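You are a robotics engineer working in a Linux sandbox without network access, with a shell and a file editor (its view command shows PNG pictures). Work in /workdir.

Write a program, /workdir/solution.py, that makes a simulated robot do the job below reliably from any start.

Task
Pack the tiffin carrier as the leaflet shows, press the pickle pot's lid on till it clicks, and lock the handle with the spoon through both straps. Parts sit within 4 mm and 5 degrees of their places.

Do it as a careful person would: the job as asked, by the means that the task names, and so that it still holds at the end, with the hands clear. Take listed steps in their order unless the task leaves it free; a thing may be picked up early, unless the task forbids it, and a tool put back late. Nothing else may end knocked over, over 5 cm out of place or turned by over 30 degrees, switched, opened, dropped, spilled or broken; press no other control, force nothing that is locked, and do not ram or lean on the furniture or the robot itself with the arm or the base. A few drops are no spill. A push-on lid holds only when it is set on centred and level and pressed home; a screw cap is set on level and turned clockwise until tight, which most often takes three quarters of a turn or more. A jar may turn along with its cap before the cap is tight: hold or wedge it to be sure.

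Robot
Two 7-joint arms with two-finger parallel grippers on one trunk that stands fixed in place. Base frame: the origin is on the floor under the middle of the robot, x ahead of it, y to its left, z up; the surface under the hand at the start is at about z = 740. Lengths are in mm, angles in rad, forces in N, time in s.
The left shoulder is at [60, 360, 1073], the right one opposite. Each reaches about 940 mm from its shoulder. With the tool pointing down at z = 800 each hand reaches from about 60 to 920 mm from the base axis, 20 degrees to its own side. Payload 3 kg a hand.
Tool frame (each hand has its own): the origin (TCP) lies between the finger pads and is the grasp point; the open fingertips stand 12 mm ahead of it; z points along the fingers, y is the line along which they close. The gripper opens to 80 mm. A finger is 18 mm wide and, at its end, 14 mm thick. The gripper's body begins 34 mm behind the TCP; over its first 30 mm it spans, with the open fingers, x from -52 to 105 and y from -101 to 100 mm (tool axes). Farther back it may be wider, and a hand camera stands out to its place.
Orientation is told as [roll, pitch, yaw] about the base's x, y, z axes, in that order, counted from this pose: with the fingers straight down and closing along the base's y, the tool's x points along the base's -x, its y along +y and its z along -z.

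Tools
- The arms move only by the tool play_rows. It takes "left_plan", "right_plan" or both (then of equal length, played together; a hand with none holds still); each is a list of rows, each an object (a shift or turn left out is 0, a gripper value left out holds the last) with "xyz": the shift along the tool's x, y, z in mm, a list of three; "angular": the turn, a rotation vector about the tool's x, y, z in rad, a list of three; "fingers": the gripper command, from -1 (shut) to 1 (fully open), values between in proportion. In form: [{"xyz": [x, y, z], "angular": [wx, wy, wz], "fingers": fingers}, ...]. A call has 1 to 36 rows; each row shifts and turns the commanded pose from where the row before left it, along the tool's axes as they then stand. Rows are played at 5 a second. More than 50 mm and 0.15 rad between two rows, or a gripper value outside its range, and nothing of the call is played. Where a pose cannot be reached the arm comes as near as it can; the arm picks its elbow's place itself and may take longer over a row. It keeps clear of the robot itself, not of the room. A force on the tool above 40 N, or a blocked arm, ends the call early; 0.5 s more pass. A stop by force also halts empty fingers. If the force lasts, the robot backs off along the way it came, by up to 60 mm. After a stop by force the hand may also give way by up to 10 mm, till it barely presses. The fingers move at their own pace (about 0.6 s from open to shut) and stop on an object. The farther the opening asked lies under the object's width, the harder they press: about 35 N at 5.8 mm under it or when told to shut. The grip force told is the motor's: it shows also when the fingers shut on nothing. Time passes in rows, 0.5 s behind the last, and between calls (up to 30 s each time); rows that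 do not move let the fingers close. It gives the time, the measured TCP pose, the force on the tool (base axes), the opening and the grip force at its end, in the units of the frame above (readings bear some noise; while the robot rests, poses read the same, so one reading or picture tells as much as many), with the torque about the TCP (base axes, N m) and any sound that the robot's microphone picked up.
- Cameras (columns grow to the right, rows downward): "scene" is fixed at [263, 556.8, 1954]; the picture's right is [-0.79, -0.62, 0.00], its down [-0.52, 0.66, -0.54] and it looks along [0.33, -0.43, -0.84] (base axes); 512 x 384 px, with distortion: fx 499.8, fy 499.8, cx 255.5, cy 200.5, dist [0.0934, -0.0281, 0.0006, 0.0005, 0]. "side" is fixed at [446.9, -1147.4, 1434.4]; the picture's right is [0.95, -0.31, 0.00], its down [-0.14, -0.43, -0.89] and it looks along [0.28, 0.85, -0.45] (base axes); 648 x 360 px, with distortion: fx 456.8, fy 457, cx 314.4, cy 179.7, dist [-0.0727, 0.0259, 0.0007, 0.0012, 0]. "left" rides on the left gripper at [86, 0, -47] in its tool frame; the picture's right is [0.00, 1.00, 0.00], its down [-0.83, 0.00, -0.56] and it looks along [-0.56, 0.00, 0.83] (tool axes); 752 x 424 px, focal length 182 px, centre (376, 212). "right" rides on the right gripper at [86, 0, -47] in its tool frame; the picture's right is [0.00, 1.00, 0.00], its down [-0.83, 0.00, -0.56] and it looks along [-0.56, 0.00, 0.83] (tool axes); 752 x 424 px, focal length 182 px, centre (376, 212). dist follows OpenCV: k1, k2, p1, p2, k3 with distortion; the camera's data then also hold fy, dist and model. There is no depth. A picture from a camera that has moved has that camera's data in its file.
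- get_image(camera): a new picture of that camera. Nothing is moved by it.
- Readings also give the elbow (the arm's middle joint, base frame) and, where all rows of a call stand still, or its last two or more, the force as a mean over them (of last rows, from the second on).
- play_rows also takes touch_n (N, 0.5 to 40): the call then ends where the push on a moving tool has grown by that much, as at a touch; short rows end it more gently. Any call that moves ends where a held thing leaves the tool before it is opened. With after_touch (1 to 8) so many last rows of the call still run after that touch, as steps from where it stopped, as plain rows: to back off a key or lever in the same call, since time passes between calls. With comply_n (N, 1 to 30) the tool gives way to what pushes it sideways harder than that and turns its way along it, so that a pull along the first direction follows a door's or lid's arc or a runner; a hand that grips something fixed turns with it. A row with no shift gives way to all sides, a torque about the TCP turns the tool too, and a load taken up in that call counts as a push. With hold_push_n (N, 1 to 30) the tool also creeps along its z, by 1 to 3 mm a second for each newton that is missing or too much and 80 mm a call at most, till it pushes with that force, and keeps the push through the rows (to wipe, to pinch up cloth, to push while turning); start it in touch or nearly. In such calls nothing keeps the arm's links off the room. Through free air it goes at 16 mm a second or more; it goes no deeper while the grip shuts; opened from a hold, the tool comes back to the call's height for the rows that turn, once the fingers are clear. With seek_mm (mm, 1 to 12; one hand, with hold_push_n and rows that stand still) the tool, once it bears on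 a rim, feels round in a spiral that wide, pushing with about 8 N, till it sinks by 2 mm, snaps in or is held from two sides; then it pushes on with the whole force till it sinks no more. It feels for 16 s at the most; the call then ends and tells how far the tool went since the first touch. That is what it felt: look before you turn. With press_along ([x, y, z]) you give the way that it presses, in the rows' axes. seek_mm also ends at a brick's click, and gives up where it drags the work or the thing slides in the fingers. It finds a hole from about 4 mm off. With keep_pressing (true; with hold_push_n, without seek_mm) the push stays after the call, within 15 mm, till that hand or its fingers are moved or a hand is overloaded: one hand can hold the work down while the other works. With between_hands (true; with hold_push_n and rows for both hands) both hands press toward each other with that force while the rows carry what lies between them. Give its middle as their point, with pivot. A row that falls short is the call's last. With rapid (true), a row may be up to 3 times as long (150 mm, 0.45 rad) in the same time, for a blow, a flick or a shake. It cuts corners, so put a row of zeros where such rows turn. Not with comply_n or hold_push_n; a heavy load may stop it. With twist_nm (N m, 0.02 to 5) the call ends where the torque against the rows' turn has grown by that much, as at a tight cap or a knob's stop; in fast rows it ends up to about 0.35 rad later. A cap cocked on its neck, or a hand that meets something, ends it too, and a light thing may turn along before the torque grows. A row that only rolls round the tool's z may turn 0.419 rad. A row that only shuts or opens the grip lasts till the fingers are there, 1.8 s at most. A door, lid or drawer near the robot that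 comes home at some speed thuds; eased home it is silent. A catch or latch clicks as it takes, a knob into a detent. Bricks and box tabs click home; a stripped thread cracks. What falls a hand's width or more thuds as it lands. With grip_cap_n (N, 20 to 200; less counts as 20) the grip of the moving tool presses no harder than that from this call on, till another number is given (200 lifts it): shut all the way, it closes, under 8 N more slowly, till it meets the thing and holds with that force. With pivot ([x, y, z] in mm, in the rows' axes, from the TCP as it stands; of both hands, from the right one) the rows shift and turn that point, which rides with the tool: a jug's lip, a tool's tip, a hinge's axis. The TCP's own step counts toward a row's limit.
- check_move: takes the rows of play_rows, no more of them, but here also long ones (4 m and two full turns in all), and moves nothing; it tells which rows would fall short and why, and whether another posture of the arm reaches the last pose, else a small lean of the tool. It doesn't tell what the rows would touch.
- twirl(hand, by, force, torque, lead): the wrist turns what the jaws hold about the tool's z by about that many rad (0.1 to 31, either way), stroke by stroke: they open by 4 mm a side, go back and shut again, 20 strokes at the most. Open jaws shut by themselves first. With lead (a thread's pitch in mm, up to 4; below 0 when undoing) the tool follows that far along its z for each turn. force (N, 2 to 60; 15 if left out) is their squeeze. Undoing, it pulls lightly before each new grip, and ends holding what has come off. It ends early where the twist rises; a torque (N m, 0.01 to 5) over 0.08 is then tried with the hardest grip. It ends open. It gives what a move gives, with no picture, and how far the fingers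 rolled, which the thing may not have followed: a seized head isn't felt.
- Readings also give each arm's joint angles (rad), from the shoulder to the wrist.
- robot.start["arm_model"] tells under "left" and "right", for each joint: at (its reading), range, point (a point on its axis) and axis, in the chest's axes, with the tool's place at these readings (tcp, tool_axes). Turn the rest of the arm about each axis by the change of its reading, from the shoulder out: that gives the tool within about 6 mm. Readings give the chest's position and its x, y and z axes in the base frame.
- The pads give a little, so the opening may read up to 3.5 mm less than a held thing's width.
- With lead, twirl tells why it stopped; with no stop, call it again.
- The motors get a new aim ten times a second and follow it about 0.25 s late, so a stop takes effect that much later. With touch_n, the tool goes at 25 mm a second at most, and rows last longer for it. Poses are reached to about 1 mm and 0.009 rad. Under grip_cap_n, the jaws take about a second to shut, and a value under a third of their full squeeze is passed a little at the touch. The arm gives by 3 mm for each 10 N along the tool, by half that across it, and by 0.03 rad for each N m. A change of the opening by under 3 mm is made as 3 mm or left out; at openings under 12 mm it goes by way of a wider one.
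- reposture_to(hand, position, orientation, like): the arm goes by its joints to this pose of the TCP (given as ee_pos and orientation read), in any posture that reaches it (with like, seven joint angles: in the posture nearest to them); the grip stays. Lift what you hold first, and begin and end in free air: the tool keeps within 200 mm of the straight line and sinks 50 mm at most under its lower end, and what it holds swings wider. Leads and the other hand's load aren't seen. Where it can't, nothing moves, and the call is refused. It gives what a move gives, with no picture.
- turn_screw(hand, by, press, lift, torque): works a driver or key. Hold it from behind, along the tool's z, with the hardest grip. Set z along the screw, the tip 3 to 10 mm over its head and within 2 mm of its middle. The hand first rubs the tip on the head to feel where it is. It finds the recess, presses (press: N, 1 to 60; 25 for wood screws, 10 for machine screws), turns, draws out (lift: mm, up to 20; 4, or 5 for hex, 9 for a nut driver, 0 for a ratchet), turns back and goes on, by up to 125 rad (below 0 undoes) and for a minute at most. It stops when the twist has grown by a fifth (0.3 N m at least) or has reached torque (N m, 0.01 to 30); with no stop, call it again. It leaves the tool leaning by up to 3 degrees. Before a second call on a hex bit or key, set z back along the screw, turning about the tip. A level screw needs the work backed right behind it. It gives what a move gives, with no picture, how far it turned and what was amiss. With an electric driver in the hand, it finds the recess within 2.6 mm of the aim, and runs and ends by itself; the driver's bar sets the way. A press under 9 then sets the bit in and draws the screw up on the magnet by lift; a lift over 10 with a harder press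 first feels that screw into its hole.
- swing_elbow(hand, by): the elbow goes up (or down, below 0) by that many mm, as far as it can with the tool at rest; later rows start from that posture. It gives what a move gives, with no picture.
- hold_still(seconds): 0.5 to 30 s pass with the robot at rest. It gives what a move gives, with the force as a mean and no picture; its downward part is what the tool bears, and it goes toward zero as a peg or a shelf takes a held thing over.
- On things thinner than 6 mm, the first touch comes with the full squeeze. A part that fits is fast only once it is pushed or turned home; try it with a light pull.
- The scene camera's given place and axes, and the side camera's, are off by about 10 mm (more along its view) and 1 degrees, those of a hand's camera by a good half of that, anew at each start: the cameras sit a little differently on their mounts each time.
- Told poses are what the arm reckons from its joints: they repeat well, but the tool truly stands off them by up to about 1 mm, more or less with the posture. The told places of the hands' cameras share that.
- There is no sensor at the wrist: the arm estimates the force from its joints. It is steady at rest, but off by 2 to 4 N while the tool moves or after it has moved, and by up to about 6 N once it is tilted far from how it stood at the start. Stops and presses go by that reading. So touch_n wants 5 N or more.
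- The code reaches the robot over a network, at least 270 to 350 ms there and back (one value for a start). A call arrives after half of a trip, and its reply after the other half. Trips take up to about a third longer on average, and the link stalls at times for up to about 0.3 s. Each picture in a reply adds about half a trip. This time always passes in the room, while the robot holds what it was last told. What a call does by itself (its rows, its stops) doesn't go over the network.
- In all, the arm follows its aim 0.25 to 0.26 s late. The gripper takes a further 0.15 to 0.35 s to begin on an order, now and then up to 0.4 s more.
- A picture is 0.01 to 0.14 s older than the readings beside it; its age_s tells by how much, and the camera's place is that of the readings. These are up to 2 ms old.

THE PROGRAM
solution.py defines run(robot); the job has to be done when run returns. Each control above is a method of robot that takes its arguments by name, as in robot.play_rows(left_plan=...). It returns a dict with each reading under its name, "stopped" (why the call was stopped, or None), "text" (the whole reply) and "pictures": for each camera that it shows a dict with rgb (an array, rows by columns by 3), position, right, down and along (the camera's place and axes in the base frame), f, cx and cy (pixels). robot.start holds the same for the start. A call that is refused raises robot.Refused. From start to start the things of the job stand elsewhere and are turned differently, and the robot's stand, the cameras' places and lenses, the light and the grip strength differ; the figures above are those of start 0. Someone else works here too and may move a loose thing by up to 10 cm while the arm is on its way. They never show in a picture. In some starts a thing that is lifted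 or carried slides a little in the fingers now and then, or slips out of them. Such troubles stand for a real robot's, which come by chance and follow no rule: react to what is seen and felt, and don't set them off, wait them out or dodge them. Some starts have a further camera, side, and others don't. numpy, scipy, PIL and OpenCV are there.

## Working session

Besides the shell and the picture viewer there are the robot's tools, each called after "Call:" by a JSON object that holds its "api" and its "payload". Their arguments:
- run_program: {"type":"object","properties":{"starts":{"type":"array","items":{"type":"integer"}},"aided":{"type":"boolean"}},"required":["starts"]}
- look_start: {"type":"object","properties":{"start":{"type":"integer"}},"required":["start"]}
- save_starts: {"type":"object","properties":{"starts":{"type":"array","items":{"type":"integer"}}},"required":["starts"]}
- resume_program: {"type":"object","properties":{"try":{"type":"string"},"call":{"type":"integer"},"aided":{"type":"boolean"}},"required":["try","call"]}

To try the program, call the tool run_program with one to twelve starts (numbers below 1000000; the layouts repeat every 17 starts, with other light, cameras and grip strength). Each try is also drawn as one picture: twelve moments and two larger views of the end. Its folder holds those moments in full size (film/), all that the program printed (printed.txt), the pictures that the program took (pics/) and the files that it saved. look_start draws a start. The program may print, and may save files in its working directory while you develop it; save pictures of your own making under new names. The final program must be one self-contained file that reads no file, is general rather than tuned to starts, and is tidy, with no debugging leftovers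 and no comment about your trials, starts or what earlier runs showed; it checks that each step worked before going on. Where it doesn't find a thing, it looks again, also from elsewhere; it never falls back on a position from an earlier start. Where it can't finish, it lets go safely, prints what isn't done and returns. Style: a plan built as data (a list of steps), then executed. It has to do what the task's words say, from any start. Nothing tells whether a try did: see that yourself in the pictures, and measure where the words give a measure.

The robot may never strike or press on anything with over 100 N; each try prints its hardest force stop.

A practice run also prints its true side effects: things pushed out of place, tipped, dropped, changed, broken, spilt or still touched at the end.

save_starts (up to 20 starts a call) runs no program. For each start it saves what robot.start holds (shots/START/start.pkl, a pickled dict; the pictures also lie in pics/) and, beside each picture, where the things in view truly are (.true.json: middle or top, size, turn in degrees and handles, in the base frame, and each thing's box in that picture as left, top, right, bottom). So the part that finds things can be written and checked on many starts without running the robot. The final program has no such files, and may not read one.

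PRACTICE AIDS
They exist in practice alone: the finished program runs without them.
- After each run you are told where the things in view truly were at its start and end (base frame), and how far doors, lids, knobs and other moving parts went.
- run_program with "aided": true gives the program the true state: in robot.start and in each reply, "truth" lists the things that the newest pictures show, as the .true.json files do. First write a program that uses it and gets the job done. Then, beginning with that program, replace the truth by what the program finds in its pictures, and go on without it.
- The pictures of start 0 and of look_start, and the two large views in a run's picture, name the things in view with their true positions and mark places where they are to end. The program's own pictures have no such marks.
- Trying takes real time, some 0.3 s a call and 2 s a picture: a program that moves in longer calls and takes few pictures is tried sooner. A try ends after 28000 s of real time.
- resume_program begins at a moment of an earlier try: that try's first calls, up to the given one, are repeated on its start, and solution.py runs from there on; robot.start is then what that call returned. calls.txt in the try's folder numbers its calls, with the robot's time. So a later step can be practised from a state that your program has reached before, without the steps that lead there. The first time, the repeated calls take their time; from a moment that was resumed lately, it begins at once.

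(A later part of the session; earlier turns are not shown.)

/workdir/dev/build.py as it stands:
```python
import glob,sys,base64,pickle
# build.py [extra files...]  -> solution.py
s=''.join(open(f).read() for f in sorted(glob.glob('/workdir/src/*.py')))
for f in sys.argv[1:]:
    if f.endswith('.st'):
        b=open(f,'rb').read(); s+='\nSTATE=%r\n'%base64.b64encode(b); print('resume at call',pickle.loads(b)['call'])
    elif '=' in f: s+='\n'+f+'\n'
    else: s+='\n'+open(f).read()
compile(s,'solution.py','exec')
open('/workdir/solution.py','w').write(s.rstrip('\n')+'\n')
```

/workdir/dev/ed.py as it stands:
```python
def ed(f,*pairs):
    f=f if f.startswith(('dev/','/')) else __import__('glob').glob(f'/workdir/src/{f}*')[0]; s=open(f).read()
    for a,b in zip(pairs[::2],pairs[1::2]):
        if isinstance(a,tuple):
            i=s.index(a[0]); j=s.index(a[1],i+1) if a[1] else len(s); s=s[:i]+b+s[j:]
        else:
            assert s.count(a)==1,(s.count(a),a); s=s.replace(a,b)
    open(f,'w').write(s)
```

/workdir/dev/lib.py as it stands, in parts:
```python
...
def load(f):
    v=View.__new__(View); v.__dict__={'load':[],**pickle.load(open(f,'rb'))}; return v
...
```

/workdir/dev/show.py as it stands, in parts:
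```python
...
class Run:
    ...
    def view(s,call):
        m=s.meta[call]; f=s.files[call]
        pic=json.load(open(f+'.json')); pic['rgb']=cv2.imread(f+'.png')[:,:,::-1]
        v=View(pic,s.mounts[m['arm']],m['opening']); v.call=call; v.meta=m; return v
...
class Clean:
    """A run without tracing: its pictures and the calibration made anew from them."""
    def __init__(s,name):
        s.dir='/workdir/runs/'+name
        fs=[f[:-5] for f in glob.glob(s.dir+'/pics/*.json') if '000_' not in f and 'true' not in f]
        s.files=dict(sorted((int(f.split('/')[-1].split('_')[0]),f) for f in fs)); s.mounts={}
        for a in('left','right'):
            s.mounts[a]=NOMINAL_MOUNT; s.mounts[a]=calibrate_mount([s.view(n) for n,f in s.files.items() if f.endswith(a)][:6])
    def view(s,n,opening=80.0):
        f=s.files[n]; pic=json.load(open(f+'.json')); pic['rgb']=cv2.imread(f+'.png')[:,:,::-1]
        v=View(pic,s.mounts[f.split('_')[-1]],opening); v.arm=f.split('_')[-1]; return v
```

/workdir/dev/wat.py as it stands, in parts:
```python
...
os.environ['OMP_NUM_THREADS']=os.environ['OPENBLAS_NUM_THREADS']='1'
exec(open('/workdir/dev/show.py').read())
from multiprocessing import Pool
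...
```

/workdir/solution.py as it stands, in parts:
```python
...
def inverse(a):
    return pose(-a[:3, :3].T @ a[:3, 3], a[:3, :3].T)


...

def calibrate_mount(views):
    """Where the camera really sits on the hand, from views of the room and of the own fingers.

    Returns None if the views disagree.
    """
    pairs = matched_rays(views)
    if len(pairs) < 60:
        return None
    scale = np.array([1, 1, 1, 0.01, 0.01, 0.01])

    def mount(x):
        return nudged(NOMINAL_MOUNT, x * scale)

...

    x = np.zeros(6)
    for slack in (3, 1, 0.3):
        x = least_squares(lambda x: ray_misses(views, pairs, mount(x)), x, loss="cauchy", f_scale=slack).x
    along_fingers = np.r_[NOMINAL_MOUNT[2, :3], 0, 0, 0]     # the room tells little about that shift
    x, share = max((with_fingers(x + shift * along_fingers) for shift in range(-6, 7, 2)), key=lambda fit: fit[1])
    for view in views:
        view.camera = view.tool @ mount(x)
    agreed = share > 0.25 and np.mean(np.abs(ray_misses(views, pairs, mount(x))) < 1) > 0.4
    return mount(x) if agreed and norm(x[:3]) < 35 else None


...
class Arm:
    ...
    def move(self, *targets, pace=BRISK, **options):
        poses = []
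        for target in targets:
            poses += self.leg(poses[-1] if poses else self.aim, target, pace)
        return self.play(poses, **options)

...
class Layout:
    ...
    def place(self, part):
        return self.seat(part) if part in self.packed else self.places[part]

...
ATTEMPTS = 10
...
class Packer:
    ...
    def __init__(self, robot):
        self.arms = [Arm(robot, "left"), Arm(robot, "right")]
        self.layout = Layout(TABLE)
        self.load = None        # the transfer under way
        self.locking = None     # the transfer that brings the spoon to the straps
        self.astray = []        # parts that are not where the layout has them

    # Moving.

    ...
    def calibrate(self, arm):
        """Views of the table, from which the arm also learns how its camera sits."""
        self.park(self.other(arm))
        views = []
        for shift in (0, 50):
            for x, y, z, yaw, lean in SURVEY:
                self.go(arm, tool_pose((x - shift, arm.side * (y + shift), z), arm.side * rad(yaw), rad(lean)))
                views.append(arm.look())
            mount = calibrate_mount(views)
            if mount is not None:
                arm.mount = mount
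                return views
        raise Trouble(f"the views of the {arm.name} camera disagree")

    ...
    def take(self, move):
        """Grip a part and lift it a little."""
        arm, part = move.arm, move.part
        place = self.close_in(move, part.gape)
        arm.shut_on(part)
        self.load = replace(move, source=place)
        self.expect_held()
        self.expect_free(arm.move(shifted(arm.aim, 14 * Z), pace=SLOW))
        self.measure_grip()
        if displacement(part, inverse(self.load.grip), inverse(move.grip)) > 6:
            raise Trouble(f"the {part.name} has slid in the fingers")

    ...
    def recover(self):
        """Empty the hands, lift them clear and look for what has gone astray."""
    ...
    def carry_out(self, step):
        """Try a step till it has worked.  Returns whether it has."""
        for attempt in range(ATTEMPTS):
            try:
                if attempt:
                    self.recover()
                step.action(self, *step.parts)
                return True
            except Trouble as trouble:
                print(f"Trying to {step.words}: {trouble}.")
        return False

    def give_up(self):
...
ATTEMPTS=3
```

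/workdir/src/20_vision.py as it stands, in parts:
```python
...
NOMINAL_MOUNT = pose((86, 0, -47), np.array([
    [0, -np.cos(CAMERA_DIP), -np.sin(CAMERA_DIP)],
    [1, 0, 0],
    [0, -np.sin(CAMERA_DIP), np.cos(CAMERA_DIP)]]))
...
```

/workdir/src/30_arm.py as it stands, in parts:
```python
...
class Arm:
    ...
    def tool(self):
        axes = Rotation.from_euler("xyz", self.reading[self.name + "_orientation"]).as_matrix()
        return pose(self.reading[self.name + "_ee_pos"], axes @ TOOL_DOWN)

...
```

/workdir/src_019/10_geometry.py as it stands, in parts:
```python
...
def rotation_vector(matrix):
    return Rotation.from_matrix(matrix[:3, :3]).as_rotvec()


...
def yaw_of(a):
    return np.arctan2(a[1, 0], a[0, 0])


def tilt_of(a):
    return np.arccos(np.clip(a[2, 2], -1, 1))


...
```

```bash
cd /workdir; cat > /tmp/c7.py <<'EOF'
import pickle,numpy as np
np.set_printoptions(precision=2,sign=' ',floatmode='fixed',linewidth=200,suppress=True)
O=pickle.load(open('/tmp/res_old.pk','rb')); N=pickle.load(open('/tmp/res0.pk','rb'))
for k in sorted(N,key=lambda k:-np.abs(N[k][1]-O[k][1]).max())[:6]: print(k,O[k][1],round(O[k][2],2),'->',N[k][0],N[k][1],round(N[k][2],2))
D=np.array([r[1]-r[0] for r in N.values()]); print(D.mean(0),D.std(0),np.abs(D).max(0))
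print(np.percentile([r[2] for r in N.values()],[0,1,5,25,50,75,100]), np.percentile([r[3] for r in N.values()],[0,1,5,50]))
EOF
python3 /tmp/c7.py; sed -n 1,30p runs/039_start82/printed.txt; grep -n "def displacement" -A12 src/*.py; grep -n "def held_pose" -B2 -A14 src/45*
```

```text
('019_start14', 'right') [ 1.93  3.39 -7.58  0.91  0.79  1.36] 0.36 -> [ -0.34   2.56 -12.69   0.74   1.10   1.24] [ -0.69   2.31 -12.57   0.75   1.15   1.12] 0.65
('039_start82', 'right') [-2.07 -4.04 -2.05  0.21  0.55 -0.30] 0.28 -> [ 0.33 -5.50 -5.73 -0.17  0.04 -0.97] [ 0.44 -6.88 -6.00 -0.52  0.07 -0.99] 0.54
('037_start71', 'right') [ 2.88 -2.10 13.26  0.50  0.17  0.38] 0.59 -> [ 2.73 -1.26 12.30  0.55  0.16  0.50] [ 3.07 -1.84 12.61  0.32  0.10  0.56] 0.58
('027_start32', 'right') [-3.84  6.53  5.25 -0.18 -0.09  0.63] 0.51 -> [-3.98  7.72  5.43  0.01 -0.05  0.60] [-3.80  6.69  4.80 -0.20 -0.11  0.66] 0.52
('031_start49', 'left') [ 1.86  6.51  3.70 -0.53  1.49  0.00] 0.55 -> [ 2.07  7.45  3.00 -0.38  1.45 -0.16] [ 1.90  6.67  3.38 -0.50  1.48  0.05] 0.55
('020_start21', 'left') [ 5.50 -4.33 14.28 -1.23  0.28  0.46] 0.54 -> [ 5.27 -4.13 13.65 -1.28  0.33  0.38] [ 5.46 -4.24 13.98 -1.26  0.28  0.44] 0.52
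[ 0.05 -0.24  0.00 -0.04 -0.01  0.01] [ 0.30  0.47  0.81  0.11  0.07  0.09] [ 0.93  1.72  3.56  0.40  0.22  0.30]
[ 0.43  0.45  0.49  0.52  0.54  0.57  0.65] [ 0.74  0.77  0.80  0.88]
Trying to lay the tiffin lid on the salad tin: the tiffin lid has slid in the fingers.
Trying to lay the tiffin lid on the salad tin: the tiffin lid has slid in the fingers.
Trying to lay the tiffin lid on the salad tin: the tiffin lid has slid in the fingers.
Trying to lay the tiffin lid on the salad tin: the tiffin lid has slid in the fingers.
Trying to lay the tiffin lid on the salad tin: the tiffin lid has slid in the fingers.
Trying to lay the tiffin lid on the salad tin: the tiffin lid has slid in the fingers.
Trying to lay the tiffin lid on the salad tin: the tiffin lid has slid in the fingers.
Trying to lay the tiffin lid on the salad tin: the tiffin lid has slid in the fingers.
Trying to lay the tiffin lid on the salad tin: the tiffin lid has slid in the fingers.
Trying to lay the tiffin lid on the salad tin: the tiffin lid has slid in the fingers.
Not done: lay the tiffin lid on the salad tin; slip the handle over both straps; lock the handle with the spoon through both straps; see that the spoon lies in its place; take the hands away.
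src/45_finding.py:141:def displacement(part, one, other):
src/45_finding.py-142-    """By how much a part's farthest point lies apart in two poses."""
src/45_finding.py-143-    points = np.vstack(part.body())
src/45_finding.py-144-    return norm(carry(one, points) - carry(other, points)).max()
src/45_finding.py-145-
src/45_finding.py-146-
124-
125-
126:def held_pose(part, view, before):
127-    """The fit of a held part in the tool's frame.  It may have slid along the pads or turned between them."""
128-    def fit(guess, *reaches):
129-        play = (1.5, 1.5, 1.5, 0.03, 0.03, 0 if part.turns == ROUND else 0.03)
130-        return fit_pose(part.outline, [view.from_tool()], guess, play, (*reaches, 6, 3, 1.5, 1.5))
131-
132-    still = fit(before)
133-    if still.share > 0.8:
134-        return still
135-    slides = [fit(pose(shift, rotation(rad(turn) * Y)) @ before, 20, 12)
136-              for turn in (-24, -16, -8, 0, 8, 16, 24) for shift in (0 * Z, 6 * Z, 6 * X, -6 * X)]
137-    best = max(slides, key=lambda slide: slide.count)
138-    return best if best.count > 1.2 * still.count + 5 and best.share > still.share + 0.1 else still
139-
140-
```

```bash
cd /workdir; python3 - <<'EOF'
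exec(open('dev/ed.py').read())
ed('25','def calibrate_mount(views):','def calibrate_mount(views, needed):',
'''    Returns None if the views disagree.
''','''    Returns None if the views disagree, or if less than the needed share of the fingers' edges lies in place.
''','agreed = share > 0.25 and','agreed = share > needed and')
ed('60','for shift in (0, 50):','for shift, needed in ((0, 0.4), (50, 0.25)):','calibrate_mount(views)','calibrate_mount(views, needed)',
'''        self.astray = []        # parts that are not where the layout has them
''','''        self.astray = []        # parts that are not where the layout has them
        self.setbacks = 0       # how often the step under way has failed
''','inverse(move.grip)) > 6:','inverse(move.grip)) > 6 + self.setbacks / 2:',
'''        for attempt in range(ATTEMPTS):
            try:
                if attempt:
                    self.recover()
''','''        self.setbacks = 0
        while self.setbacks < ATTEMPTS:
            try:
                if self.setbacks:
                    self.recover()
''','''                print(f"Trying to {step.words}: {trouble}.")
''','''                print(f"Trying to {step.words}: {trouble}.")
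                self.setbacks += 1
''')
ed('dev/show.py',"if f.endswith(a)][:6])","if f.endswith(a)][:6],0.25)")
EOF
grep -n "calibrate\|carry_out\|ATTEMPTS" dev/trace.py; python3 dev/build.py; awk 'length>120' solution.py; wc -l solution.py; cp solution.py dev/clean_041.py; python3 -m pyflakes solution.py 2>&1 | head
```

```text
106:            if not pk.carry_out(step):
2164 solution.py
python3.13: No module named pyflakes
```

Call:
{"api": "run_program", "payload": {"starts": [87,88,89,90,91,92,93,94,95,96,97,99], "aided": false}}

```text
start 87: the program ran to its end; ended at 690 s after 437 calls; force stops 0; side effects: none; picture: runs/041_start87/film.png
truly, at the start (base frame, mm): tiffin frame middle [802.0, -85.0, 837.0], turned -75.0 degrees; chicken rice tin middle [676.0, 281.0, 766.0], turned -172.0 degrees; curry tin middle [804.0, -370.0, 766.0], turned -65.0 degrees; salad tin middle [737.0, 71.0, 766.0], turned 177.0 degrees; pickle pot middle [791.0, 230.0, 754.0], turned 23.0 degrees; tiffin lid middle [627.0, -173.0, 754.0], turned -108.0 degrees; tiffin handle middle [619.0, -311.0, 765.0], turned 11.0 degrees; tiffin spoon middle [596.0, 22.0, 759.0], turned -101.0 degrees; pickle pot lid middle [630.0, 420.0, 746.0], turned -74.0 degrees; spoon rest middle [596.0, 22.0, 749.0], turned -101.0 degrees
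truly, at the end (base frame, mm): tiffin frame middle [757.0, -87.0, 837.0], turned 70.0 degrees; chicken rice tin middle [757.0, -88.0, 770.0], turned 88.0 degrees; curry tin middle [758.0, -87.0, 816.0], turned 5.0 degrees; salad tin middle [758.0, -86.0, 862.0], turned 158.0 degrees; pickle pot middle [757.0, -87.0, 860.0], turned 4.0 degrees; tiffin lid middle [757.0, -87.0, 896.0], turned -108.0 degrees; tiffin handle middle [758.0, -87.0, 935.0], turned 70.0 degrees; tiffin spoon middle [753.0, -98.0, 915.0], turned -109.0 degrees; pickle pot lid middle [757.0, -87.0, 872.0], turned -104.0 degrees
The tiffin carrier is packed and locked.

start 88: the program ran to its end; ended at 660 s after 405 calls; force stops 0; side effects: none; picture: runs/041_start88/film.png
truly, at the start (base frame, mm): tiffin frame middle [751.0, 225.0, 837.0], turned -89.0 degrees; chicken rice tin middle [653.0, 412.0, 766.0], turned -87.0 degrees; curry tin middle [839.0, 6.0, 766.0], turned -26.0 degrees; salad tin middle [808.0, 396.0, 766.0], turned 25.0 degrees; pickle pot middle [665.0, 519.0, 754.0], turned -1.0 degrees; tiffin lid middle [614.0, -17.0, 754.0], turned -80.0 degrees; tiffin handle middle [760.0, -194.0, 765.0], turned 125.0 degrees; tiffin spoon middle [609.0, 189.0, 759.0], turned -106.0 degrees; pickle pot lid middle [750.0, 573.0, 746.0], turned -47.0 degrees; spoon rest middle [609.0, 189.0, 749.0], turned -106.0 degrees
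truly, at the end (base frame, mm): tiffin frame middle [727.0, 217.0, 837.0], turned -110.0 degrees; chicken rice tin middle [727.0, 217.0, 770.0], turned 163.0 degrees; curry tin middle [727.0, 217.0, 816.0], turned -165.0 degrees; salad tin middle [726.0, 217.0, 862.0], turned -66.0 degrees; pickle pot middle [726.0, 217.0, 860.0], turned 18.0 degrees; tiffin lid middle [727.0, 217.0, 896.0], turned -21.0 degrees; tiffin handle middle [727.0, 217.0, 935.0], turned -109.0 degrees; tiffin spoon middle [723.0, 205.0, 915.0], turned -110.0 degrees; pickle pot lid middle [726.0, 217.0, 872.0], turned -37.0 degrees
The tiffin carrier is packed and locked.

start 89: the program ran to its end; ended at 691 s after 427 calls; force stops 0; side effects: none; picture: runs/041_start89/film.png
truly, at the start (base frame, mm): tiffin frame middle [772.0, 64.0, 837.0], turned -90.0 degrees; chicken rice tin middle [642.0, 296.0, 766.0], turned 104.0 degrees; curry tin middle [791.0, -136.0, 766.0], turned -91.0 degrees; salad tin middle [848.0, 329.0, 766.0], turned -77.0 degrees; pickle pot middle [846.0, 468.0, 754.0], turned -64.0 degrees; tiffin lid middle [627.0, -119.0, 754.0], turned -166.0 degrees; tiffin handle middle [659.0, -332.0, 765.0], turned -72.0 degrees; tiffin spoon middle [585.0, 98.0, 759.0], turned -76.0 degrees; pickle pot lid middle [743.0, 465.0, 746.0], turned 8.0 degrees; spoon rest middle [585.0, 98.0, 749.0], turned -76.0 degrees
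truly, at the end (base frame, mm): tiffin frame middle [675.0, 125.0, 837.0], turned -111.0 degrees; chicken rice tin middle [676.0, 125.0, 770.0], turned 53.0 degrees; curry tin middle [676.0, 125.0, 816.0], turned -42.0 degrees; salad tin middle [677.0, 126.0, 862.0], turned 162.0 degrees; pickle pot middle [677.0, 126.0, 860.0], turned -155.0 degrees; tiffin lid middle [676.0, 126.0, 896.0], turned 163.0 degrees; tiffin handle middle [676.0, 125.0, 935.0], turned 69.0 degrees; tiffin spoon middle [671.0, 115.0, 915.0], turned -110.0 degrees; pickle pot lid middle [677.0, 126.0, 872.0], turned -84.0 degrees
Trying to stand the frame where both hands reach it: the frame is not where it was.
Trying to set the rice tin in the frame: a move ended early (stopped in row 5 (left hand): the held thing left the tool; the commanded pose is now the measured one).
The tiffin carrier is packed and locked.

start 90: the program ran to its end; ended at 621 s after 396 calls; force stops 0; side effects: none; picture: runs/041_start90/film.png
truly, at the start (base frame, mm): tiffin frame middle [775.0, -163.0, 837.0], turned -8.0 degrees; chicken rice tin middle [652.0, 23.0, 766.0], turned -63.0 degrees; curry tin middle [843.0, -380.0, 766.0], turned 13.0 degrees; salad tin middle [825.0, 30.0, 766.0], turned 60.0 degrees; pickle pot middle [604.0, 157.0, 754.0], turned -136.0 degrees; tiffin lid middle [670.0, -385.0, 754.0], turned -12.0 degrees; tiffin handle middle [648.0, -578.0, 765.0], turned 160.0 degrees; tiffin spoon middle [655.0, -192.0, 759.0], turned -87.0 degrees; pickle pot lid middle [685.0, 263.0, 746.0], turned 37.0 degrees; spoon rest middle [655.0, -192.0, 749.0], turned -87.0 degrees
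truly, at the end (base frame, mm): tiffin frame middle [733.0, -91.0, 837.0], turned -92.0 degrees; chicken rice tin middle [731.0, -90.0, 770.0], turned -15.0 degrees; curry tin middle [731.0, -90.0, 816.0], turned 72.0 degrees; salad tin middle [730.0, -91.0, 862.0], turned 47.0 degrees; pickle pot middle [730.0, -90.0, 860.0], turned -125.0 degrees; tiffin lid middle [730.0, -90.0, 896.0], turned 35.0 degrees; tiffin handle middle [731.0, -90.0, 935.0], turned -92.0 degrees; tiffin spoon middle [732.0, -103.0, 915.0], turned -91.0 degrees; pickle pot lid middle [730.0, -90.0, 872.0], turned -16.0 degrees
The tiffin carrier is packed and locked.

start 91: the program ran to its end; ended at 614 s after 391 calls; force stops 0; side effects: none; picture: runs/041_start91/film.png
truly, at the start (base frame, mm): tiffin frame middle [813.0, 85.0, 837.0], turned -96.0 degrees; chicken rice tin middle [581.0, 283.0, 766.0], turned -84.0 degrees; curry tin middle [831.0, -162.0, 766.0], turned -132.0 degrees; salad tin middle [840.0, 252.0, 766.0], turned -111.0 degrees; pickle pot middle [691.0, 276.0, 754.0], turned 40.0 degrees; tiffin lid middle [636.0, -197.0, 754.0], turned -78.0 degrees; tiffin handle middle [656.0, -354.0, 765.0], turned -78.0 degrees; tiffin spoon middle [627.0, 18.0, 759.0], turned -116.0 degrees; pickle pot lid middle [734.0, 414.0, 746.0], turned 4.0 degrees; spoon rest middle [627.0, 18.0, 749.0], turned -116.0 degrees
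truly, at the end (base frame, mm): tiffin frame middle [713.0, -16.0, 837.0], turned -109.0 degrees; chicken rice tin middle [714.0, -17.0, 770.0], turned 177.0 degrees; curry tin middle [714.0, -15.0, 816.0], turned -173.0 degrees; salad tin middle [714.0, -16.0, 862.0], turned -179.0 degrees; pickle pot middle [713.0, -16.0, 860.0], turned -20.0 degrees; tiffin lid middle [714.0, -16.0, 896.0], turned -76.0 degrees; tiffin handle middle [714.0, -17.0, 935.0], turned 71.0 degrees; tiffin spoon middle [710.0, -29.0, 915.0], turned -109.0 degrees; pickle pot lid middle [713.0, -16.0, 872.0], turned -65.0 degrees
The tiffin carrier is packed and locked.

start 92: the program ran to its end; ended at 645 s after 405 calls; force stops 0; side effects: none; picture: runs/041_start92/film.png
truly, at the start (base frame, mm): tiffin frame middle [730.0, 1.0, 837.0], turned -57.0 degrees; chicken rice tin middle [658.0, 214.0, 766.0], turned -37.0 degrees; curry tin middle [790.0, -207.0, 766.0], turned 178.0 degrees; salad tin middle [919.0, 189.0, 766.0], turned -147.0 degrees; pickle pot middle [846.0, 370.0, 754.0], turned 6.0 degrees; tiffin lid middle [653.0, -184.0, 754.0], turned 3.0 degrees; tiffin handle middle [639.0, -367.0, 765.0], turned 53.0 degrees; tiffin spoon middle [584.0, -2.0, 759.0], turned -79.0 degrees; pickle pot lid middle [709.0, 347.0, 746.0], turned 91.0 degrees; spoon rest middle [584.0, -2.0, 749.0], turned -79.0 degrees
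truly, at the end (base frame, mm): tiffin frame middle [706.0, 25.0, 837.0], turned -111.0 degrees; chicken rice tin middle [708.0, 26.0, 770.0], turned -128.0 degrees; curry tin middle [707.0, 26.0, 816.0], turned -133.0 degrees; salad tin middle [707.0, 24.0, 862.0], turned -98.0 degrees; pickle pot middle [707.0, 25.0, 860.0], turned -65.0 degrees; tiffin lid middle [707.0, 26.0, 896.0], turned 12.0 degrees; tiffin handle middle [706.0, 25.0, 935.0], turned 69.0 degrees; tiffin spoon middle [701.0, 15.0, 915.0], turned -111.0 degrees; pickle pot lid middle [707.0, 25.0, 872.0], turned 20.0 degrees
The tiffin carrier is packed and locked.

start 93: the program ran to its end; ended at 677 s after 440 calls; force stops 0; side effects: none; picture: runs/041_start93/film.png
truly, at the start (base frame, mm): tiffin frame middle [809.0, 121.0, 837.0], turned -46.0 degrees; chicken rice tin middle [626.0, 280.0, 766.0], turned 94.0 degrees; curry tin middle [907.0, -106.0, 766.0], turned -104.0 degrees; salad tin middle [952.0, 286.0, 766.0], turned -91.0 degrees; pickle pot middle [776.0, 446.0, 754.0], turned 22.0 degrees; tiffin lid middle [670.0, -316.0, 754.0], turned 147.0 degrees; tiffin handle middle [815.0, -333.0, 765.0], turned -65.0 degrees; tiffin spoon middle [669.0, -92.0, 759.0], turned -93.0 degrees; pickle pot lid middle [679.0, 439.0, 746.0], turned -140.0 degrees; spoon rest middle [669.0, -92.0, 749.0], turned -93.0 degrees
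truly, at the end (base frame, mm): tiffin frame middle [650.0, 82.0, 837.0], turned -111.0 degrees; chicken rice tin middle [651.0, 82.0, 770.0], turned -7.0 degrees; curry tin middle [652.0, 82.0, 816.0], turned -119.0 degrees; salad tin middle [652.0, 82.0, 862.0], turned 30.0 degrees; pickle pot middle [652.0, 82.0, 860.0], turned -59.0 degrees; tiffin lid middle [652.0, 82.0, 896.0], turned 174.0 degrees; tiffin handle middle [650.0, 82.0, 935.0], turned 68.0 degrees; tiffin spoon middle [646.0, 70.0, 915.0], turned -111.0 degrees; pickle pot lid middle [652.0, 82.0, 872.0], turned 139.0 degrees
The tiffin carrier is packed and locked.

start 94: the program ran to its end; ended at 488 s after 341 calls; force stops 0; side effects: none; picture: runs/041_start94/film.png
truly, at the start (base frame, mm): tiffin frame middle [749.0, 50.0, 837.0], turned 66.0 degrees; chicken rice tin middle [634.0, 248.0, 766.0], turned 124.0 degrees; curry tin middle [797.0, -173.0, 766.0], turned 77.0 degrees; salad tin middle [829.0, 277.0, 766.0], turned -107.0 degrees; pickle pot middle [602.0, 460.0, 754.0], turned 25.0 degrees; tiffin lid middle [629.0, -179.0, 754.0], turned -63.0 degrees; tiffin handle middle [728.0, -387.0, 765.0], turned 34.0 degrees; tiffin spoon middle [586.0, 28.0, 759.0], turned -119.0 degrees; pickle pot lid middle [801.0, 435.0, 746.0], turned 59.0 degrees; spoon rest middle [586.0, 28.0, 749.0], turned -119.0 degrees
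truly, at the end (base frame, mm): tiffin frame middle [749.0, 50.0, 837.0], turned 66.0 degrees; chicken rice tin middle [749.0, 50.0, 770.0], turned 30.0 degrees; curry tin middle [793.0, -172.0, 766.0], turned 68.0 degrees; salad tin middle [829.0, 277.0, 766.0], turned -107.0 degrees; pickle pot middle [602.0, 460.0, 754.0], turned 25.0 degrees; tiffin lid middle [629.0, -179.0, 754.0], turned -63.0 degrees; tiffin handle middle [728.0, -387.0, 765.0], turned 34.0 degrees; tiffin spoon middle [586.0, 28.0, 759.0], turned -119.0 degrees; pickle pot lid middle [801.0, 435.0, 746.0], turned 59.0 degrees
Trying to set the curry tin on the rice tin: the curry tin has slid in the fingers.
Trying to set the curry tin on the rice tin: the curry tin has slid in the fingers.
Trying to set the curry tin on the rice tin: the curry tin has slid in the fingers.
Trying to set the curry tin on the rice tin: the curry tin has slid in the fingers.
Trying to set the curry tin on the rice tin: the curry tin has slid in the fingers.
Trying to set the curry tin on the rice tin: the curry tin has slid in the fingers.
Trying to set the curry tin on the rice tin: the curry tin has slid in the fingers.
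Trying to set the curry tin on the rice tin: the curry tin has slid in the fingers.
Trying to set the curry tin on the rice tin: the curry tin has slid in the fingers.
Trying to set the curry tin on the rice tin: the curry tin has slid in the fingers.
Not done: set the curry tin on the rice tin; set the salad tin on the curry tin; set the pickle pot in the salad tin; lay the pot's lid on the pot; press the pot's lid on till it clicks; lay the tiffin lid on the salad tin; slip the handle over both straps; lock the handle with the spoon through both straps; see that the spoon lies in its place; take the hands away.

start 95: the program ran to its end; ended at 613 s after 392 calls; force stops 0; side effects: none; picture: runs/041_start95/film.png
truly, at the start (base frame, mm): tiffin frame middle [756.0, 14.0, 837.0], turned 147.0 degrees; chicken rice tin middle [676.0, 271.0, 766.0], turned 82.0 degrees; curry tin middle [807.0, -190.0, 766.0], turned 98.0 degrees; salad tin middle [838.0, 246.0, 766.0], turned -13.0 degrees; pickle pot middle [695.0, 158.0, 754.0], turned -98.0 degrees; tiffin lid middle [639.0, -206.0, 754.0], turned 158.0 degrees; tiffin handle middle [679.0, -446.0, 765.0], turned 130.0 degrees; tiffin spoon middle [599.0, 66.0, 759.0], turned -70.0 degrees; pickle pot lid middle [819.0, 363.0, 746.0], turned 119.0 degrees; spoon rest middle [599.0, 66.0, 749.0], turned -70.0 degrees
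truly, at the end (base frame, mm): tiffin frame middle [783.0, 78.0, 837.0], turned 89.0 degrees; chicken rice tin middle [783.0, 78.0, 770.0], turned 1.0 degrees; curry tin middle [784.0, 78.0, 816.0], turned 168.0 degrees; salad tin middle [784.0, 76.0, 862.0], turned -44.0 degrees; pickle pot middle [784.0, 78.0, 860.0], turned -139.0 degrees; tiffin lid middle [785.0, 77.0, 896.0], turned -122.0 degrees; tiffin handle middle [783.0, 76.0, 935.0], turned -91.0 degrees; tiffin spoon middle [782.0, 65.0, 915.0], turned -91.0 degrees; pickle pot lid middle [785.0, 78.0, 872.0], turned 66.0 degrees
The tiffin carrier is packed and locked.

start 96: the program ran to its end; ended at 745 s after 508 calls; force stops 0; side effects: none; picture: runs/041_start96/film.png
truly, at the start (base frame, mm): tiffin frame middle [819.0, 104.0, 837.0], turned 45.0 degrees; chicken rice tin middle [639.0, 364.0, 766.0], turned 105.0 degrees; curry tin middle [750.0, -137.0, 766.0], turned 176.0 degrees; salad tin middle [806.0, 282.0, 766.0], turned -103.0 degrees; pickle pot middle [741.0, 516.0, 754.0], turned -30.0 degrees; tiffin lid middle [595.0, -100.0, 754.0], turned 118.0 degrees; tiffin handle middle [812.0, -325.0, 765.0], turned 60.0 degrees; tiffin spoon middle [559.0, 169.0, 759.0], turned -85.0 degrees; pickle pot lid middle [676.0, 205.0, 746.0], turned -98.0 degrees; spoon rest middle [559.0, 169.0, 749.0], turned -85.0 degrees
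truly, at the end (base frame, mm): tiffin frame middle [735.0, 95.0, 837.0], turned 69.0 degrees; chicken rice tin middle [734.0, 96.0, 770.0], turned 6.0 degrees; curry tin middle [734.0, 96.0, 816.0], turned -131.0 degrees; salad tin middle [733.0, 98.0, 862.0], turned -164.0 degrees; pickle pot middle [733.0, 97.0, 860.0], turned -108.0 degrees; tiffin lid middle [732.0, 96.0, 896.0], turned 84.0 degrees; tiffin handle middle [735.0, 96.0, 935.0], turned 68.0 degrees; tiffin spoon middle [731.0, 84.0, 915.0], turned -111.0 degrees; pickle pot lid middle [733.0, 97.0, 872.0], turned -140.0 degrees
Trying to set the curry tin on the rice tin: a move ended early (stopped in row 4 (right hand): the held thing left the tool; the commanded pose is now the measured one).
Trying to lock the handle with the spoon through both straps: the spoon does not go through the straps.
The tiffin carrier is packed and locked.

start 97: the program ran to its end; ended at 618 s after 382 calls; force stops 0; side effects: none; picture: runs/041_start97/film.png
truly, at the start (base frame, mm): tiffin frame middle [787.0, 135.0, 837.0], turned 98.0 degrees; chicken rice tin middle [631.0, 233.0, 766.0], turned -170.0 degrees; curry tin middle [830.0, -80.0, 766.0], turned -32.0 degrees; salad tin middle [916.0, 312.0, 766.0], turned -8.0 degrees; pickle pot middle [825.0, 440.0, 754.0], turned -177.0 degrees; tiffin lid middle [654.0, -221.0, 754.0], turned 119.0 degrees; tiffin handle middle [760.0, -416.0, 765.0], turned 136.0 degrees; tiffin spoon middle [585.0, 27.0, 759.0], turned -110.0 degrees; pickle pot lid middle [580.0, 385.0, 746.0], turned 40.0 degrees; spoon rest middle [585.0, 27.0, 749.0], turned -110.0 degrees
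truly, at the end (base frame, mm): tiffin frame middle [702.0, 98.0, 837.0], turned 70.0 degrees; chicken rice tin middle [702.0, 98.0, 770.0], turned 99.0 degrees; curry tin middle [702.0, 98.0, 816.0], turned -62.0 degrees; salad tin middle [702.0, 98.0, 862.0], turned 24.0 degrees; pickle pot middle [702.0, 99.0, 860.0], turned 101.0 degrees; tiffin lid middle [702.0, 99.0, 896.0], turned -41.0 degrees; tiffin handle middle [701.0, 99.0, 935.0], turned -110.0 degrees; tiffin spoon middle [698.0, 88.0, 915.0], turned -110.0 degrees; pickle pot lid middle [702.0, 99.0, 872.0], turned -31.0 degrees
The tiffin carrier is packed and locked.

start 99: the program ran to its end; ended at 601 s after 386 calls; force stops 0; side effects: none; picture: runs/041_start99/film.png
truly, at the start (base frame, mm): tiffin frame middle [821.0, 43.0, 837.0], turned 77.0 degrees; chicken rice tin middle [640.0, 180.0, 766.0], turned 146.0 degrees; curry tin middle [826.0, -179.0, 766.0], turned 94.0 degrees; salad tin middle [812.0, 226.0, 766.0], turned 110.0 degrees; pickle pot middle [782.0, 368.0, 754.0], turned -38.0 degrees; tiffin lid middle [656.0, -232.0, 754.0], turned 160.0 degrees; tiffin handle middle [709.0, -449.0, 765.0], turned 90.0 degrees; tiffin spoon middle [587.0, -40.0, 759.0], turned -108.0 degrees; pickle pot lid middle [626.0, 357.0, 746.0], turned -163.0 degrees; spoon rest middle [587.0, -40.0, 749.0], turned -108.0 degrees
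truly, at the end (base frame, mm): tiffin frame middle [725.0, 70.0, 837.0], turned 70.0 degrees; chicken rice tin middle [726.0, 69.0, 770.0], turned 56.0 degrees; curry tin middle [726.0, 70.0, 816.0], turned 124.0 degrees; salad tin middle [726.0, 70.0, 862.0], turned 70.0 degrees; pickle pot middle [726.0, 70.0, 860.0], turned -108.0 degrees; tiffin lid middle [726.0, 70.0, 896.0], turned 1.0 degrees; tiffin handle middle [726.0, 69.0, 935.0], turned 70.0 degrees; tiffin spoon middle [721.0, 58.0, 915.0], turned -110.0 degrees; pickle pot lid middle [726.0, 70.0, 872.0], turned 126.0 degrees
The tiffin carrier is packed and locked.
```

View /workdir/runs/041_start94/film.png

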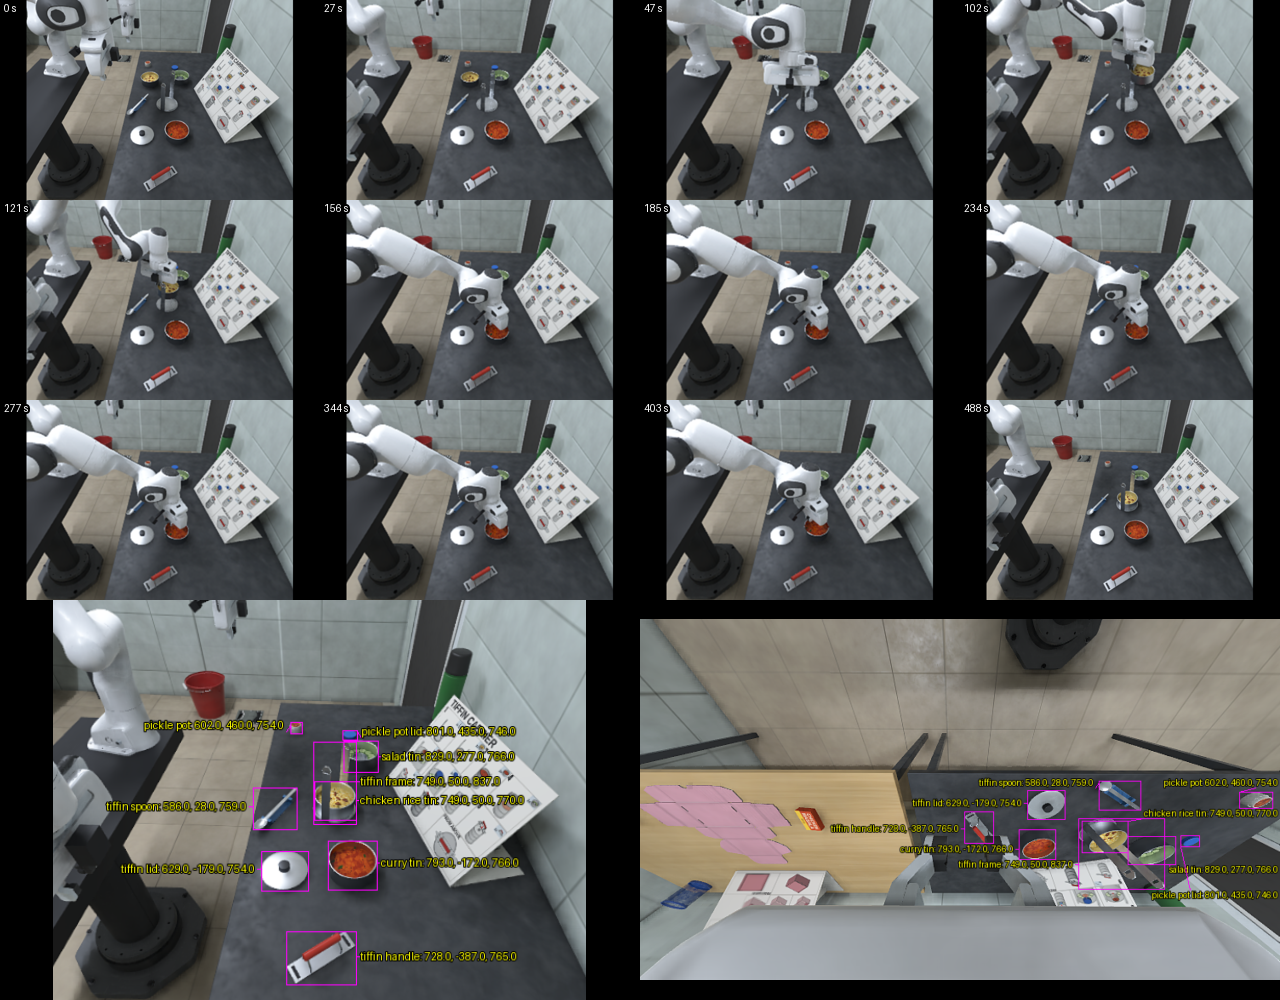

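```bash
cd /workdir; cat > /tmp/d1.py <<'EOF'
exec(open('/workdir/dev/show.py').read())
np.set_printoptions(precision=2,sign=' ',floatmode='fixed')
C=Clean('041_start94')
def xs(m): d=inverse(NOMINAL_MOUNT)@m; return np.r_[d[:3,3],np.degrees(rotation_vector(d))]
for a in C.mounts: print(a,xs(C.mounts[a]))
for n in C.files:
    v=C.view(n); print(n,v.arm,v.tool[:3,3],np.degrees([yaw_of(v.tool),tilt_of(v.tool)]))
pickle.dump(C.mounts,open('/tmp/m.pk','wb'))
EOF
python3 /tmp/d1.py | head -60; cat src/40_parts.py | sed -n 1,140p
```

```text
left [ 1.96  1.03 -2.17 -0.04  0.46  0.16]
right [ -4.45   6.75 -13.77  -0.18  -0.09  -0.21]
3 left [  598.67   199.71  1079.55] [ 179.95  179.96]
6 left [  699.50   249.70  1020.43] [ 120.04  179.81]
8 left [  650.45   100.19  1029.72] [ 179.66  160.09]
11 left [  640.05   230.29  1020.50] [-119.80  179.71]
13 left [  559.09   299.59  1019.67] [-179.74  159.57]
16 left [  689.73   198.57  1029.81] [  89.76  160.07]
20 right [ 604.20 -200.59 1071.70] [ 179.85  179.91]
23 right [ 698.51 -245.09 1019.46] [-119.93  179.88]
25 right [ 648.29 -103.25 1029.32] [-179.70  159.73]
28 right [ 639.93 -233.48 1020.88] [ 119.87  179.66]
30 right [ 564.57 -296.76 1022.11] [ 179.95  160.08]
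33 right [ 683.72 -199.04 1026.86] [-90.26 159.86]
38 left [ 614.09  195.43  898.54] [ 160.08  179.95]
41 left [ 613.60  194.84  834.86] [ 160.09  179.94]
43 left [ 614.03  194.79  789.20] [ 159.62  179.95]
48 left [ 614.15  194.97  803.20] [ 159.60  179.80]
51 left [ 759.83   42.66  996.04] [  66.36  179.61]
53 left [ 697.06   71.62  995.47] [  65.84  179.92]
56 left [ 697.10   72.73  990.85] [  65.35  179.66]
58 left [ 696.19   72.24  977.64] [  65.34  179.65]
60 left [ 696.56   72.38  961.69] [  65.83  179.51]
63 left [ 696.45   72.38  943.88] [  65.83  179.79]
65 left [ 697.69   71.78  923.66] [  65.45  179.70]
68 left [ 696.30   72.49  873.74] [  65.45  179.69]
70 left [ 696.33   72.38  802.05] [  65.94  179.74]
76 left [ 696.64   72.69  806.94] [  65.44  179.64]
78 left [ 696.85   71.76  833.87] [  65.46  179.65]
81 left [ 696.35   71.57  990.36] [  65.47  179.68]
86 right [ 762.65 -129.60  901.32] [-139.95  179.54]
88 right [ 763.36 -128.39  834.98] [-139.98  179.89]
90 right [ 762.86 -127.59  789.77] [-139.98  179.89]
95 right [ 762.24 -127.31  803.45] [-139.96  179.96]
98 right [ 764.69 -128.14  813.50] [-140.37  177.55]
105 right [ 764.27 -127.36  804.78] [-140.39  176.91]
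107 right [ 763.66 -127.67  830.36] [-140.40  176.91]
109 right [ 763.76 -127.66  865.56] [-140.39  176.89]
115 right [ 763.02 -127.94  899.65] [-139.81  179.56]
117 right [ 762.28 -128.55  834.46] [-139.82  179.90]
120 right [ 761.91 -127.13  790.29] [-140.30  179.90]
124 right [ 761.95 -127.36  803.65] [-140.30  179.79]
127 right [ 763.61 -127.40  813.41] [-139.99  177.54]
134 right [ 763.02 -127.19  807.20] [-139.99  177.22]
136 right [ 763.02 -127.26  833.84] [-139.99  177.23]
138 right [ 762.92 -127.79  867.72] [-139.99  177.21]
144 right [ 762.09 -126.69  899.19] [-139.99  179.73]
146 right [ 761.47 -128.03  834.06] [-140.00  179.61]
148 right [ 761.13 -126.71  789.70] [-139.98  179.86]
153 right [ 760.87 -126.44  803.28] [-139.98  179.67]
156 right [ 762.62 -127.14  813.99] [-140.02  177.64]
163 right [ 762.63 -127.26  805.60] [-140.02  177.62]
165 right [ 762.75 -127.05  832.64] [-140.01  177.61]
167 right [ 762.94 -127.05  868.02] [-140.02  177.62]
172 right [ 761.25 -127.33  898.83] [-140.01  179.79]
174 right [ 761.08 -128.24  834.87] [-140.07  179.82]
177 right [ 761.45 -126.74  789.32] [-139.54  179.85]
181 right [ 761.83 -126.48  803.54] [-139.53  179.77]
184 right [ 761.74 -127.79  812.73] [-140.08  178.05]
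191 right [ 762.49 -127.81  805.54] [-140.07  177.62]
# ---------------------------------------------------------------- the parts
# A part's own frame has its origin under its middle and z up.  The frame's
# straps, the handle's plate and the spoon's stem lie along x.

TIN_RADIUS, TIN_HEIGHT = 57.5, 52.0
STRAP_AT, STRAP_TOP = 60.6, 194.7
SLOT_LOW, SLOT_HIGH = 174.0, 181.5
BOWL_AT, SPOON_TIP, SPOON_TRAVEL = 78.0, -100.0, 168.0
ON_SIDE = pose((0, -25, 19.2), rotation(rad(-93) * X))
STEEL, HOLLOW = dict(contrast=1, layer="white"), dict(contrast=-1, layer="white")
RED, BLUE = dict(contrast=1, layer="red"), dict(contrast=1, layer="blue")


def facing(edges, eye, low=-1.0, high=1.0):
    """The part of a circle whose outward side is turned so far toward the eye."""
    toward = np.sum(edges.outward * unit((eye - edges.points) * (1, 1, 0)), 1)
    return edges.only((toward >= low) & (toward <= high))


def rod_outline(start, end, radius, eye, **look):
    start, end = np.asarray(start, float), np.asarray(end, float)
    axis = unit(end - start)
    to_eye = eye - start - axis * np.dot(eye - start, axis)
    near = min(radius / max(norm(to_eye), 1e-6), 0.99)
    across = np.cross(axis, unit(to_eye)) * np.sqrt(1 - near ** 2)
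    sides = [near * unit(to_eye) + sign * across for sign in (-1, 1)]
    return [line(start + radius * side, end + radius * side, side, **look) for side in sides]


def silhouette(cloud, eye, count, **look):
    """The outline of a convex cloud of points, evenly spread as the eye sees it."""
    sight = cloud - eye
    axes = np.linalg.svd(sight.mean(0)[None])[2]
    flat = sight @ axes[1:].T / (sight @ axes[0])[:, None]
    hull = cv2.convexHull(flat.astype(np.float32), returnPoints=False)[:, 0]
    corners = cloud[np.r_[hull, hull[0]]]
    length = np.r_[0, np.cumsum(norm(np.diff(unit(corners - eye), axis=0)))]
    marks = np.interp(np.linspace(0, length[-1], count, endpoint=False), length, np.arange(len(corners)))
    sides = np.diff(corners, axis=0)[marks.astype(int)]
    points = corners[marks.astype(int)] + (marks % 1)[:, None] * sides
    outward = unit(np.cross(sides, points - eye))
    outward *= np.sign(np.sum(outward * (points - cloud.mean(0)), 1))[:, None]
    return Edges(points, unit(sides), outward, **look)


def not_behind(edges, eye, inside):
    """The points whose line of sight doesn't pass through the space that inside() tells."""
    depth = np.arange(3.0, 150.0, 3.0)[None, :, None]
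    sight = edges.points[:, None] + depth * unit(eye - edges.points)[:, None]
    return edges.only(~inside(sight).any(1))


def in_drum(radius, low, high):
    return lambda p: (norm(p[..., :2]) < radius) & (p[..., 2] > low) & (p[..., 2] < high)


def tin_outline(eye):
    return [circle(TIN_RADIUS, 50.9, **STEEL), circle(54.7, 50.5, **HOLLOW)]


def lid_outline(eye):
    rim = not_behind(circle(TIN_RADIUS, 8.3, **STEEL), eye, in_drum(15, 10, 29))
    knob_top = facing(circle(13.6, 26.8, 30, **HOLLOW), eye, high=-0.1)
    knob_foot = facing(circle(13.6, 13, 40, weight=2, **HOLLOW), eye, low=0.3)
    return [rim, knob_top, knob_foot] + rod_outline((0, 0, 15), (0, 0, 25), 13.6, eye, weight=2, **HOLLOW)


def pot_outline(eye):
    return [facing(circle(19.7, 27.4, 60, **STEEL), eye, high=-0.3), circle(17.7, 27.4, 60, **HOLLOW),
            facing(circle(22.2, 1.2, 60, weight=0.5, **STEEL), eye, low=0.3)]


def pot_lid_outline(eye):
    return [facing(circle(23.6, 10.8, 72, **BLUE), eye, high=0.0), facing(circle(23.5, 0, 72, **BLUE), eye, low=0.15)]


def grip_outline(eye):
    return silhouette(np.vstack([drum(8, -40, 40), drum(6.3, -42, 42)])[:, ::-1] + 42 * Z, eye, 90, weight=1.5, **RED)


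def handle_outline(eye):
    top, edges = 3.4, []
    for sign in (-1, 1):
        end = top if sign * eye[0] < 71 else 0.5
        edges += [line((-69, sign * 19, top), (69, sign * 19, top), sign * Y, 3, **STEEL),
                  line((sign * 71, -17, end), (sign * 71, 17, end), sign * X, **STEEL)]
        if sign * eye[0] > 57.3:
            edges.append(line((sign * 64, -11, top), (sign * 64, 11, top), -sign * X, **STEEL))
        if sign * eye[0] < 64:
            edges.append(line((sign * 57.3, -11, top), (sign * 57.3, 11, top), sign * X, **STEEL))

    def in_grip(p):
        return (np.abs(p[..., 0]) < 46) & (np.hypot(p[..., 1], p[..., 2] - 42) < 10)

    return [not_behind(part, eye, in_grip) for part in edges] + [grip_outline(eye)]


def handle_side_outline(eye):
    """The handle on its side: the plate's narrow upper face and the grip."""
    edges = [grip_outline(carry(inverse(ON_SIDE), eye))]
    for sign in (-1, 1):
        face = 2 + 2.2 * sign
        edges += [line((-69, -18.6, face), (69, -18.6, face), sign * Z, 3, **STEEL),
                  line((sign * 71, -18.6, 1), (sign * 71, -18.6, 3), sign * X, 1, weight=2, **STEEL)]
    return [part.at(ON_SIDE) for part in edges]


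def bowl_outline(eye):
    angles = np.linspace(-2.6, 2.6, 44)
    return [Edges((22.1, 15, 0) * heading(angles) + (BOWL_AT, 0, 0.4),
                  unit((22.1, 15, 0) * heading(angles + np.pi / 2)), heading(angles), **STEEL)]


def spoon_outline(eye):
    """The spoon's origin lies on the upper face of its stem."""
    edges = bowl_outline(eye) + [line((SPOON_TIP, -1, 0), (SPOON_TIP, 1, 0), -X, 1, weight=2, **STEEL)]
    for sign in (-1, 1):
        edges += [line((-88, sign * 5, 0), (53, sign * 5, 0), sign * Y, 3, **STEEL),
                  line((-99, sign * 2, 0), (-91, sign * 4.7, 0), sign * Y, 1.5, **STEEL)]
    return edges


def strap_outline(eye, sign, low):
    """One strap from this height up.  Its flanks mirror the room, but its narrow top faces are bright."""
    corners = [(-11.8, low), (-11.8, 185), (-4.5, STRAP_TOP), (4.5, STRAP_TOP), (11.8, 185), (11.8, low)]
    front = 1.5 * np.sign(eye[0] - sign * STRAP_AT)
    edges = []
    for a, b in zip(corners, corners[1:]):
        a, b = np.array([sign * STRAP_AT, *a]), np.array([sign * STRAP_AT, *b])
        along = unit(b - a)
        outward = np.cross(X, along)
        turned_to_eye = np.dot(outward, unit(eye - a))
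        if outward[2] > 0.1 and turned_to_eye > 0.2:
            edges += [line(a + along + x * X, b - along + x * X, x * X, count=7, weight=2, **STEEL)
                      for x in (-1.5, 1.5)]
        else:
            face = -front if turned_to_eye > 0 else front
            edges.append(line(a + along + face * X, b - along + face * X, outward + face * X / 3,
                              6 if norm(b - a) > 30 else 2, weight=0.6))
    return edges
```

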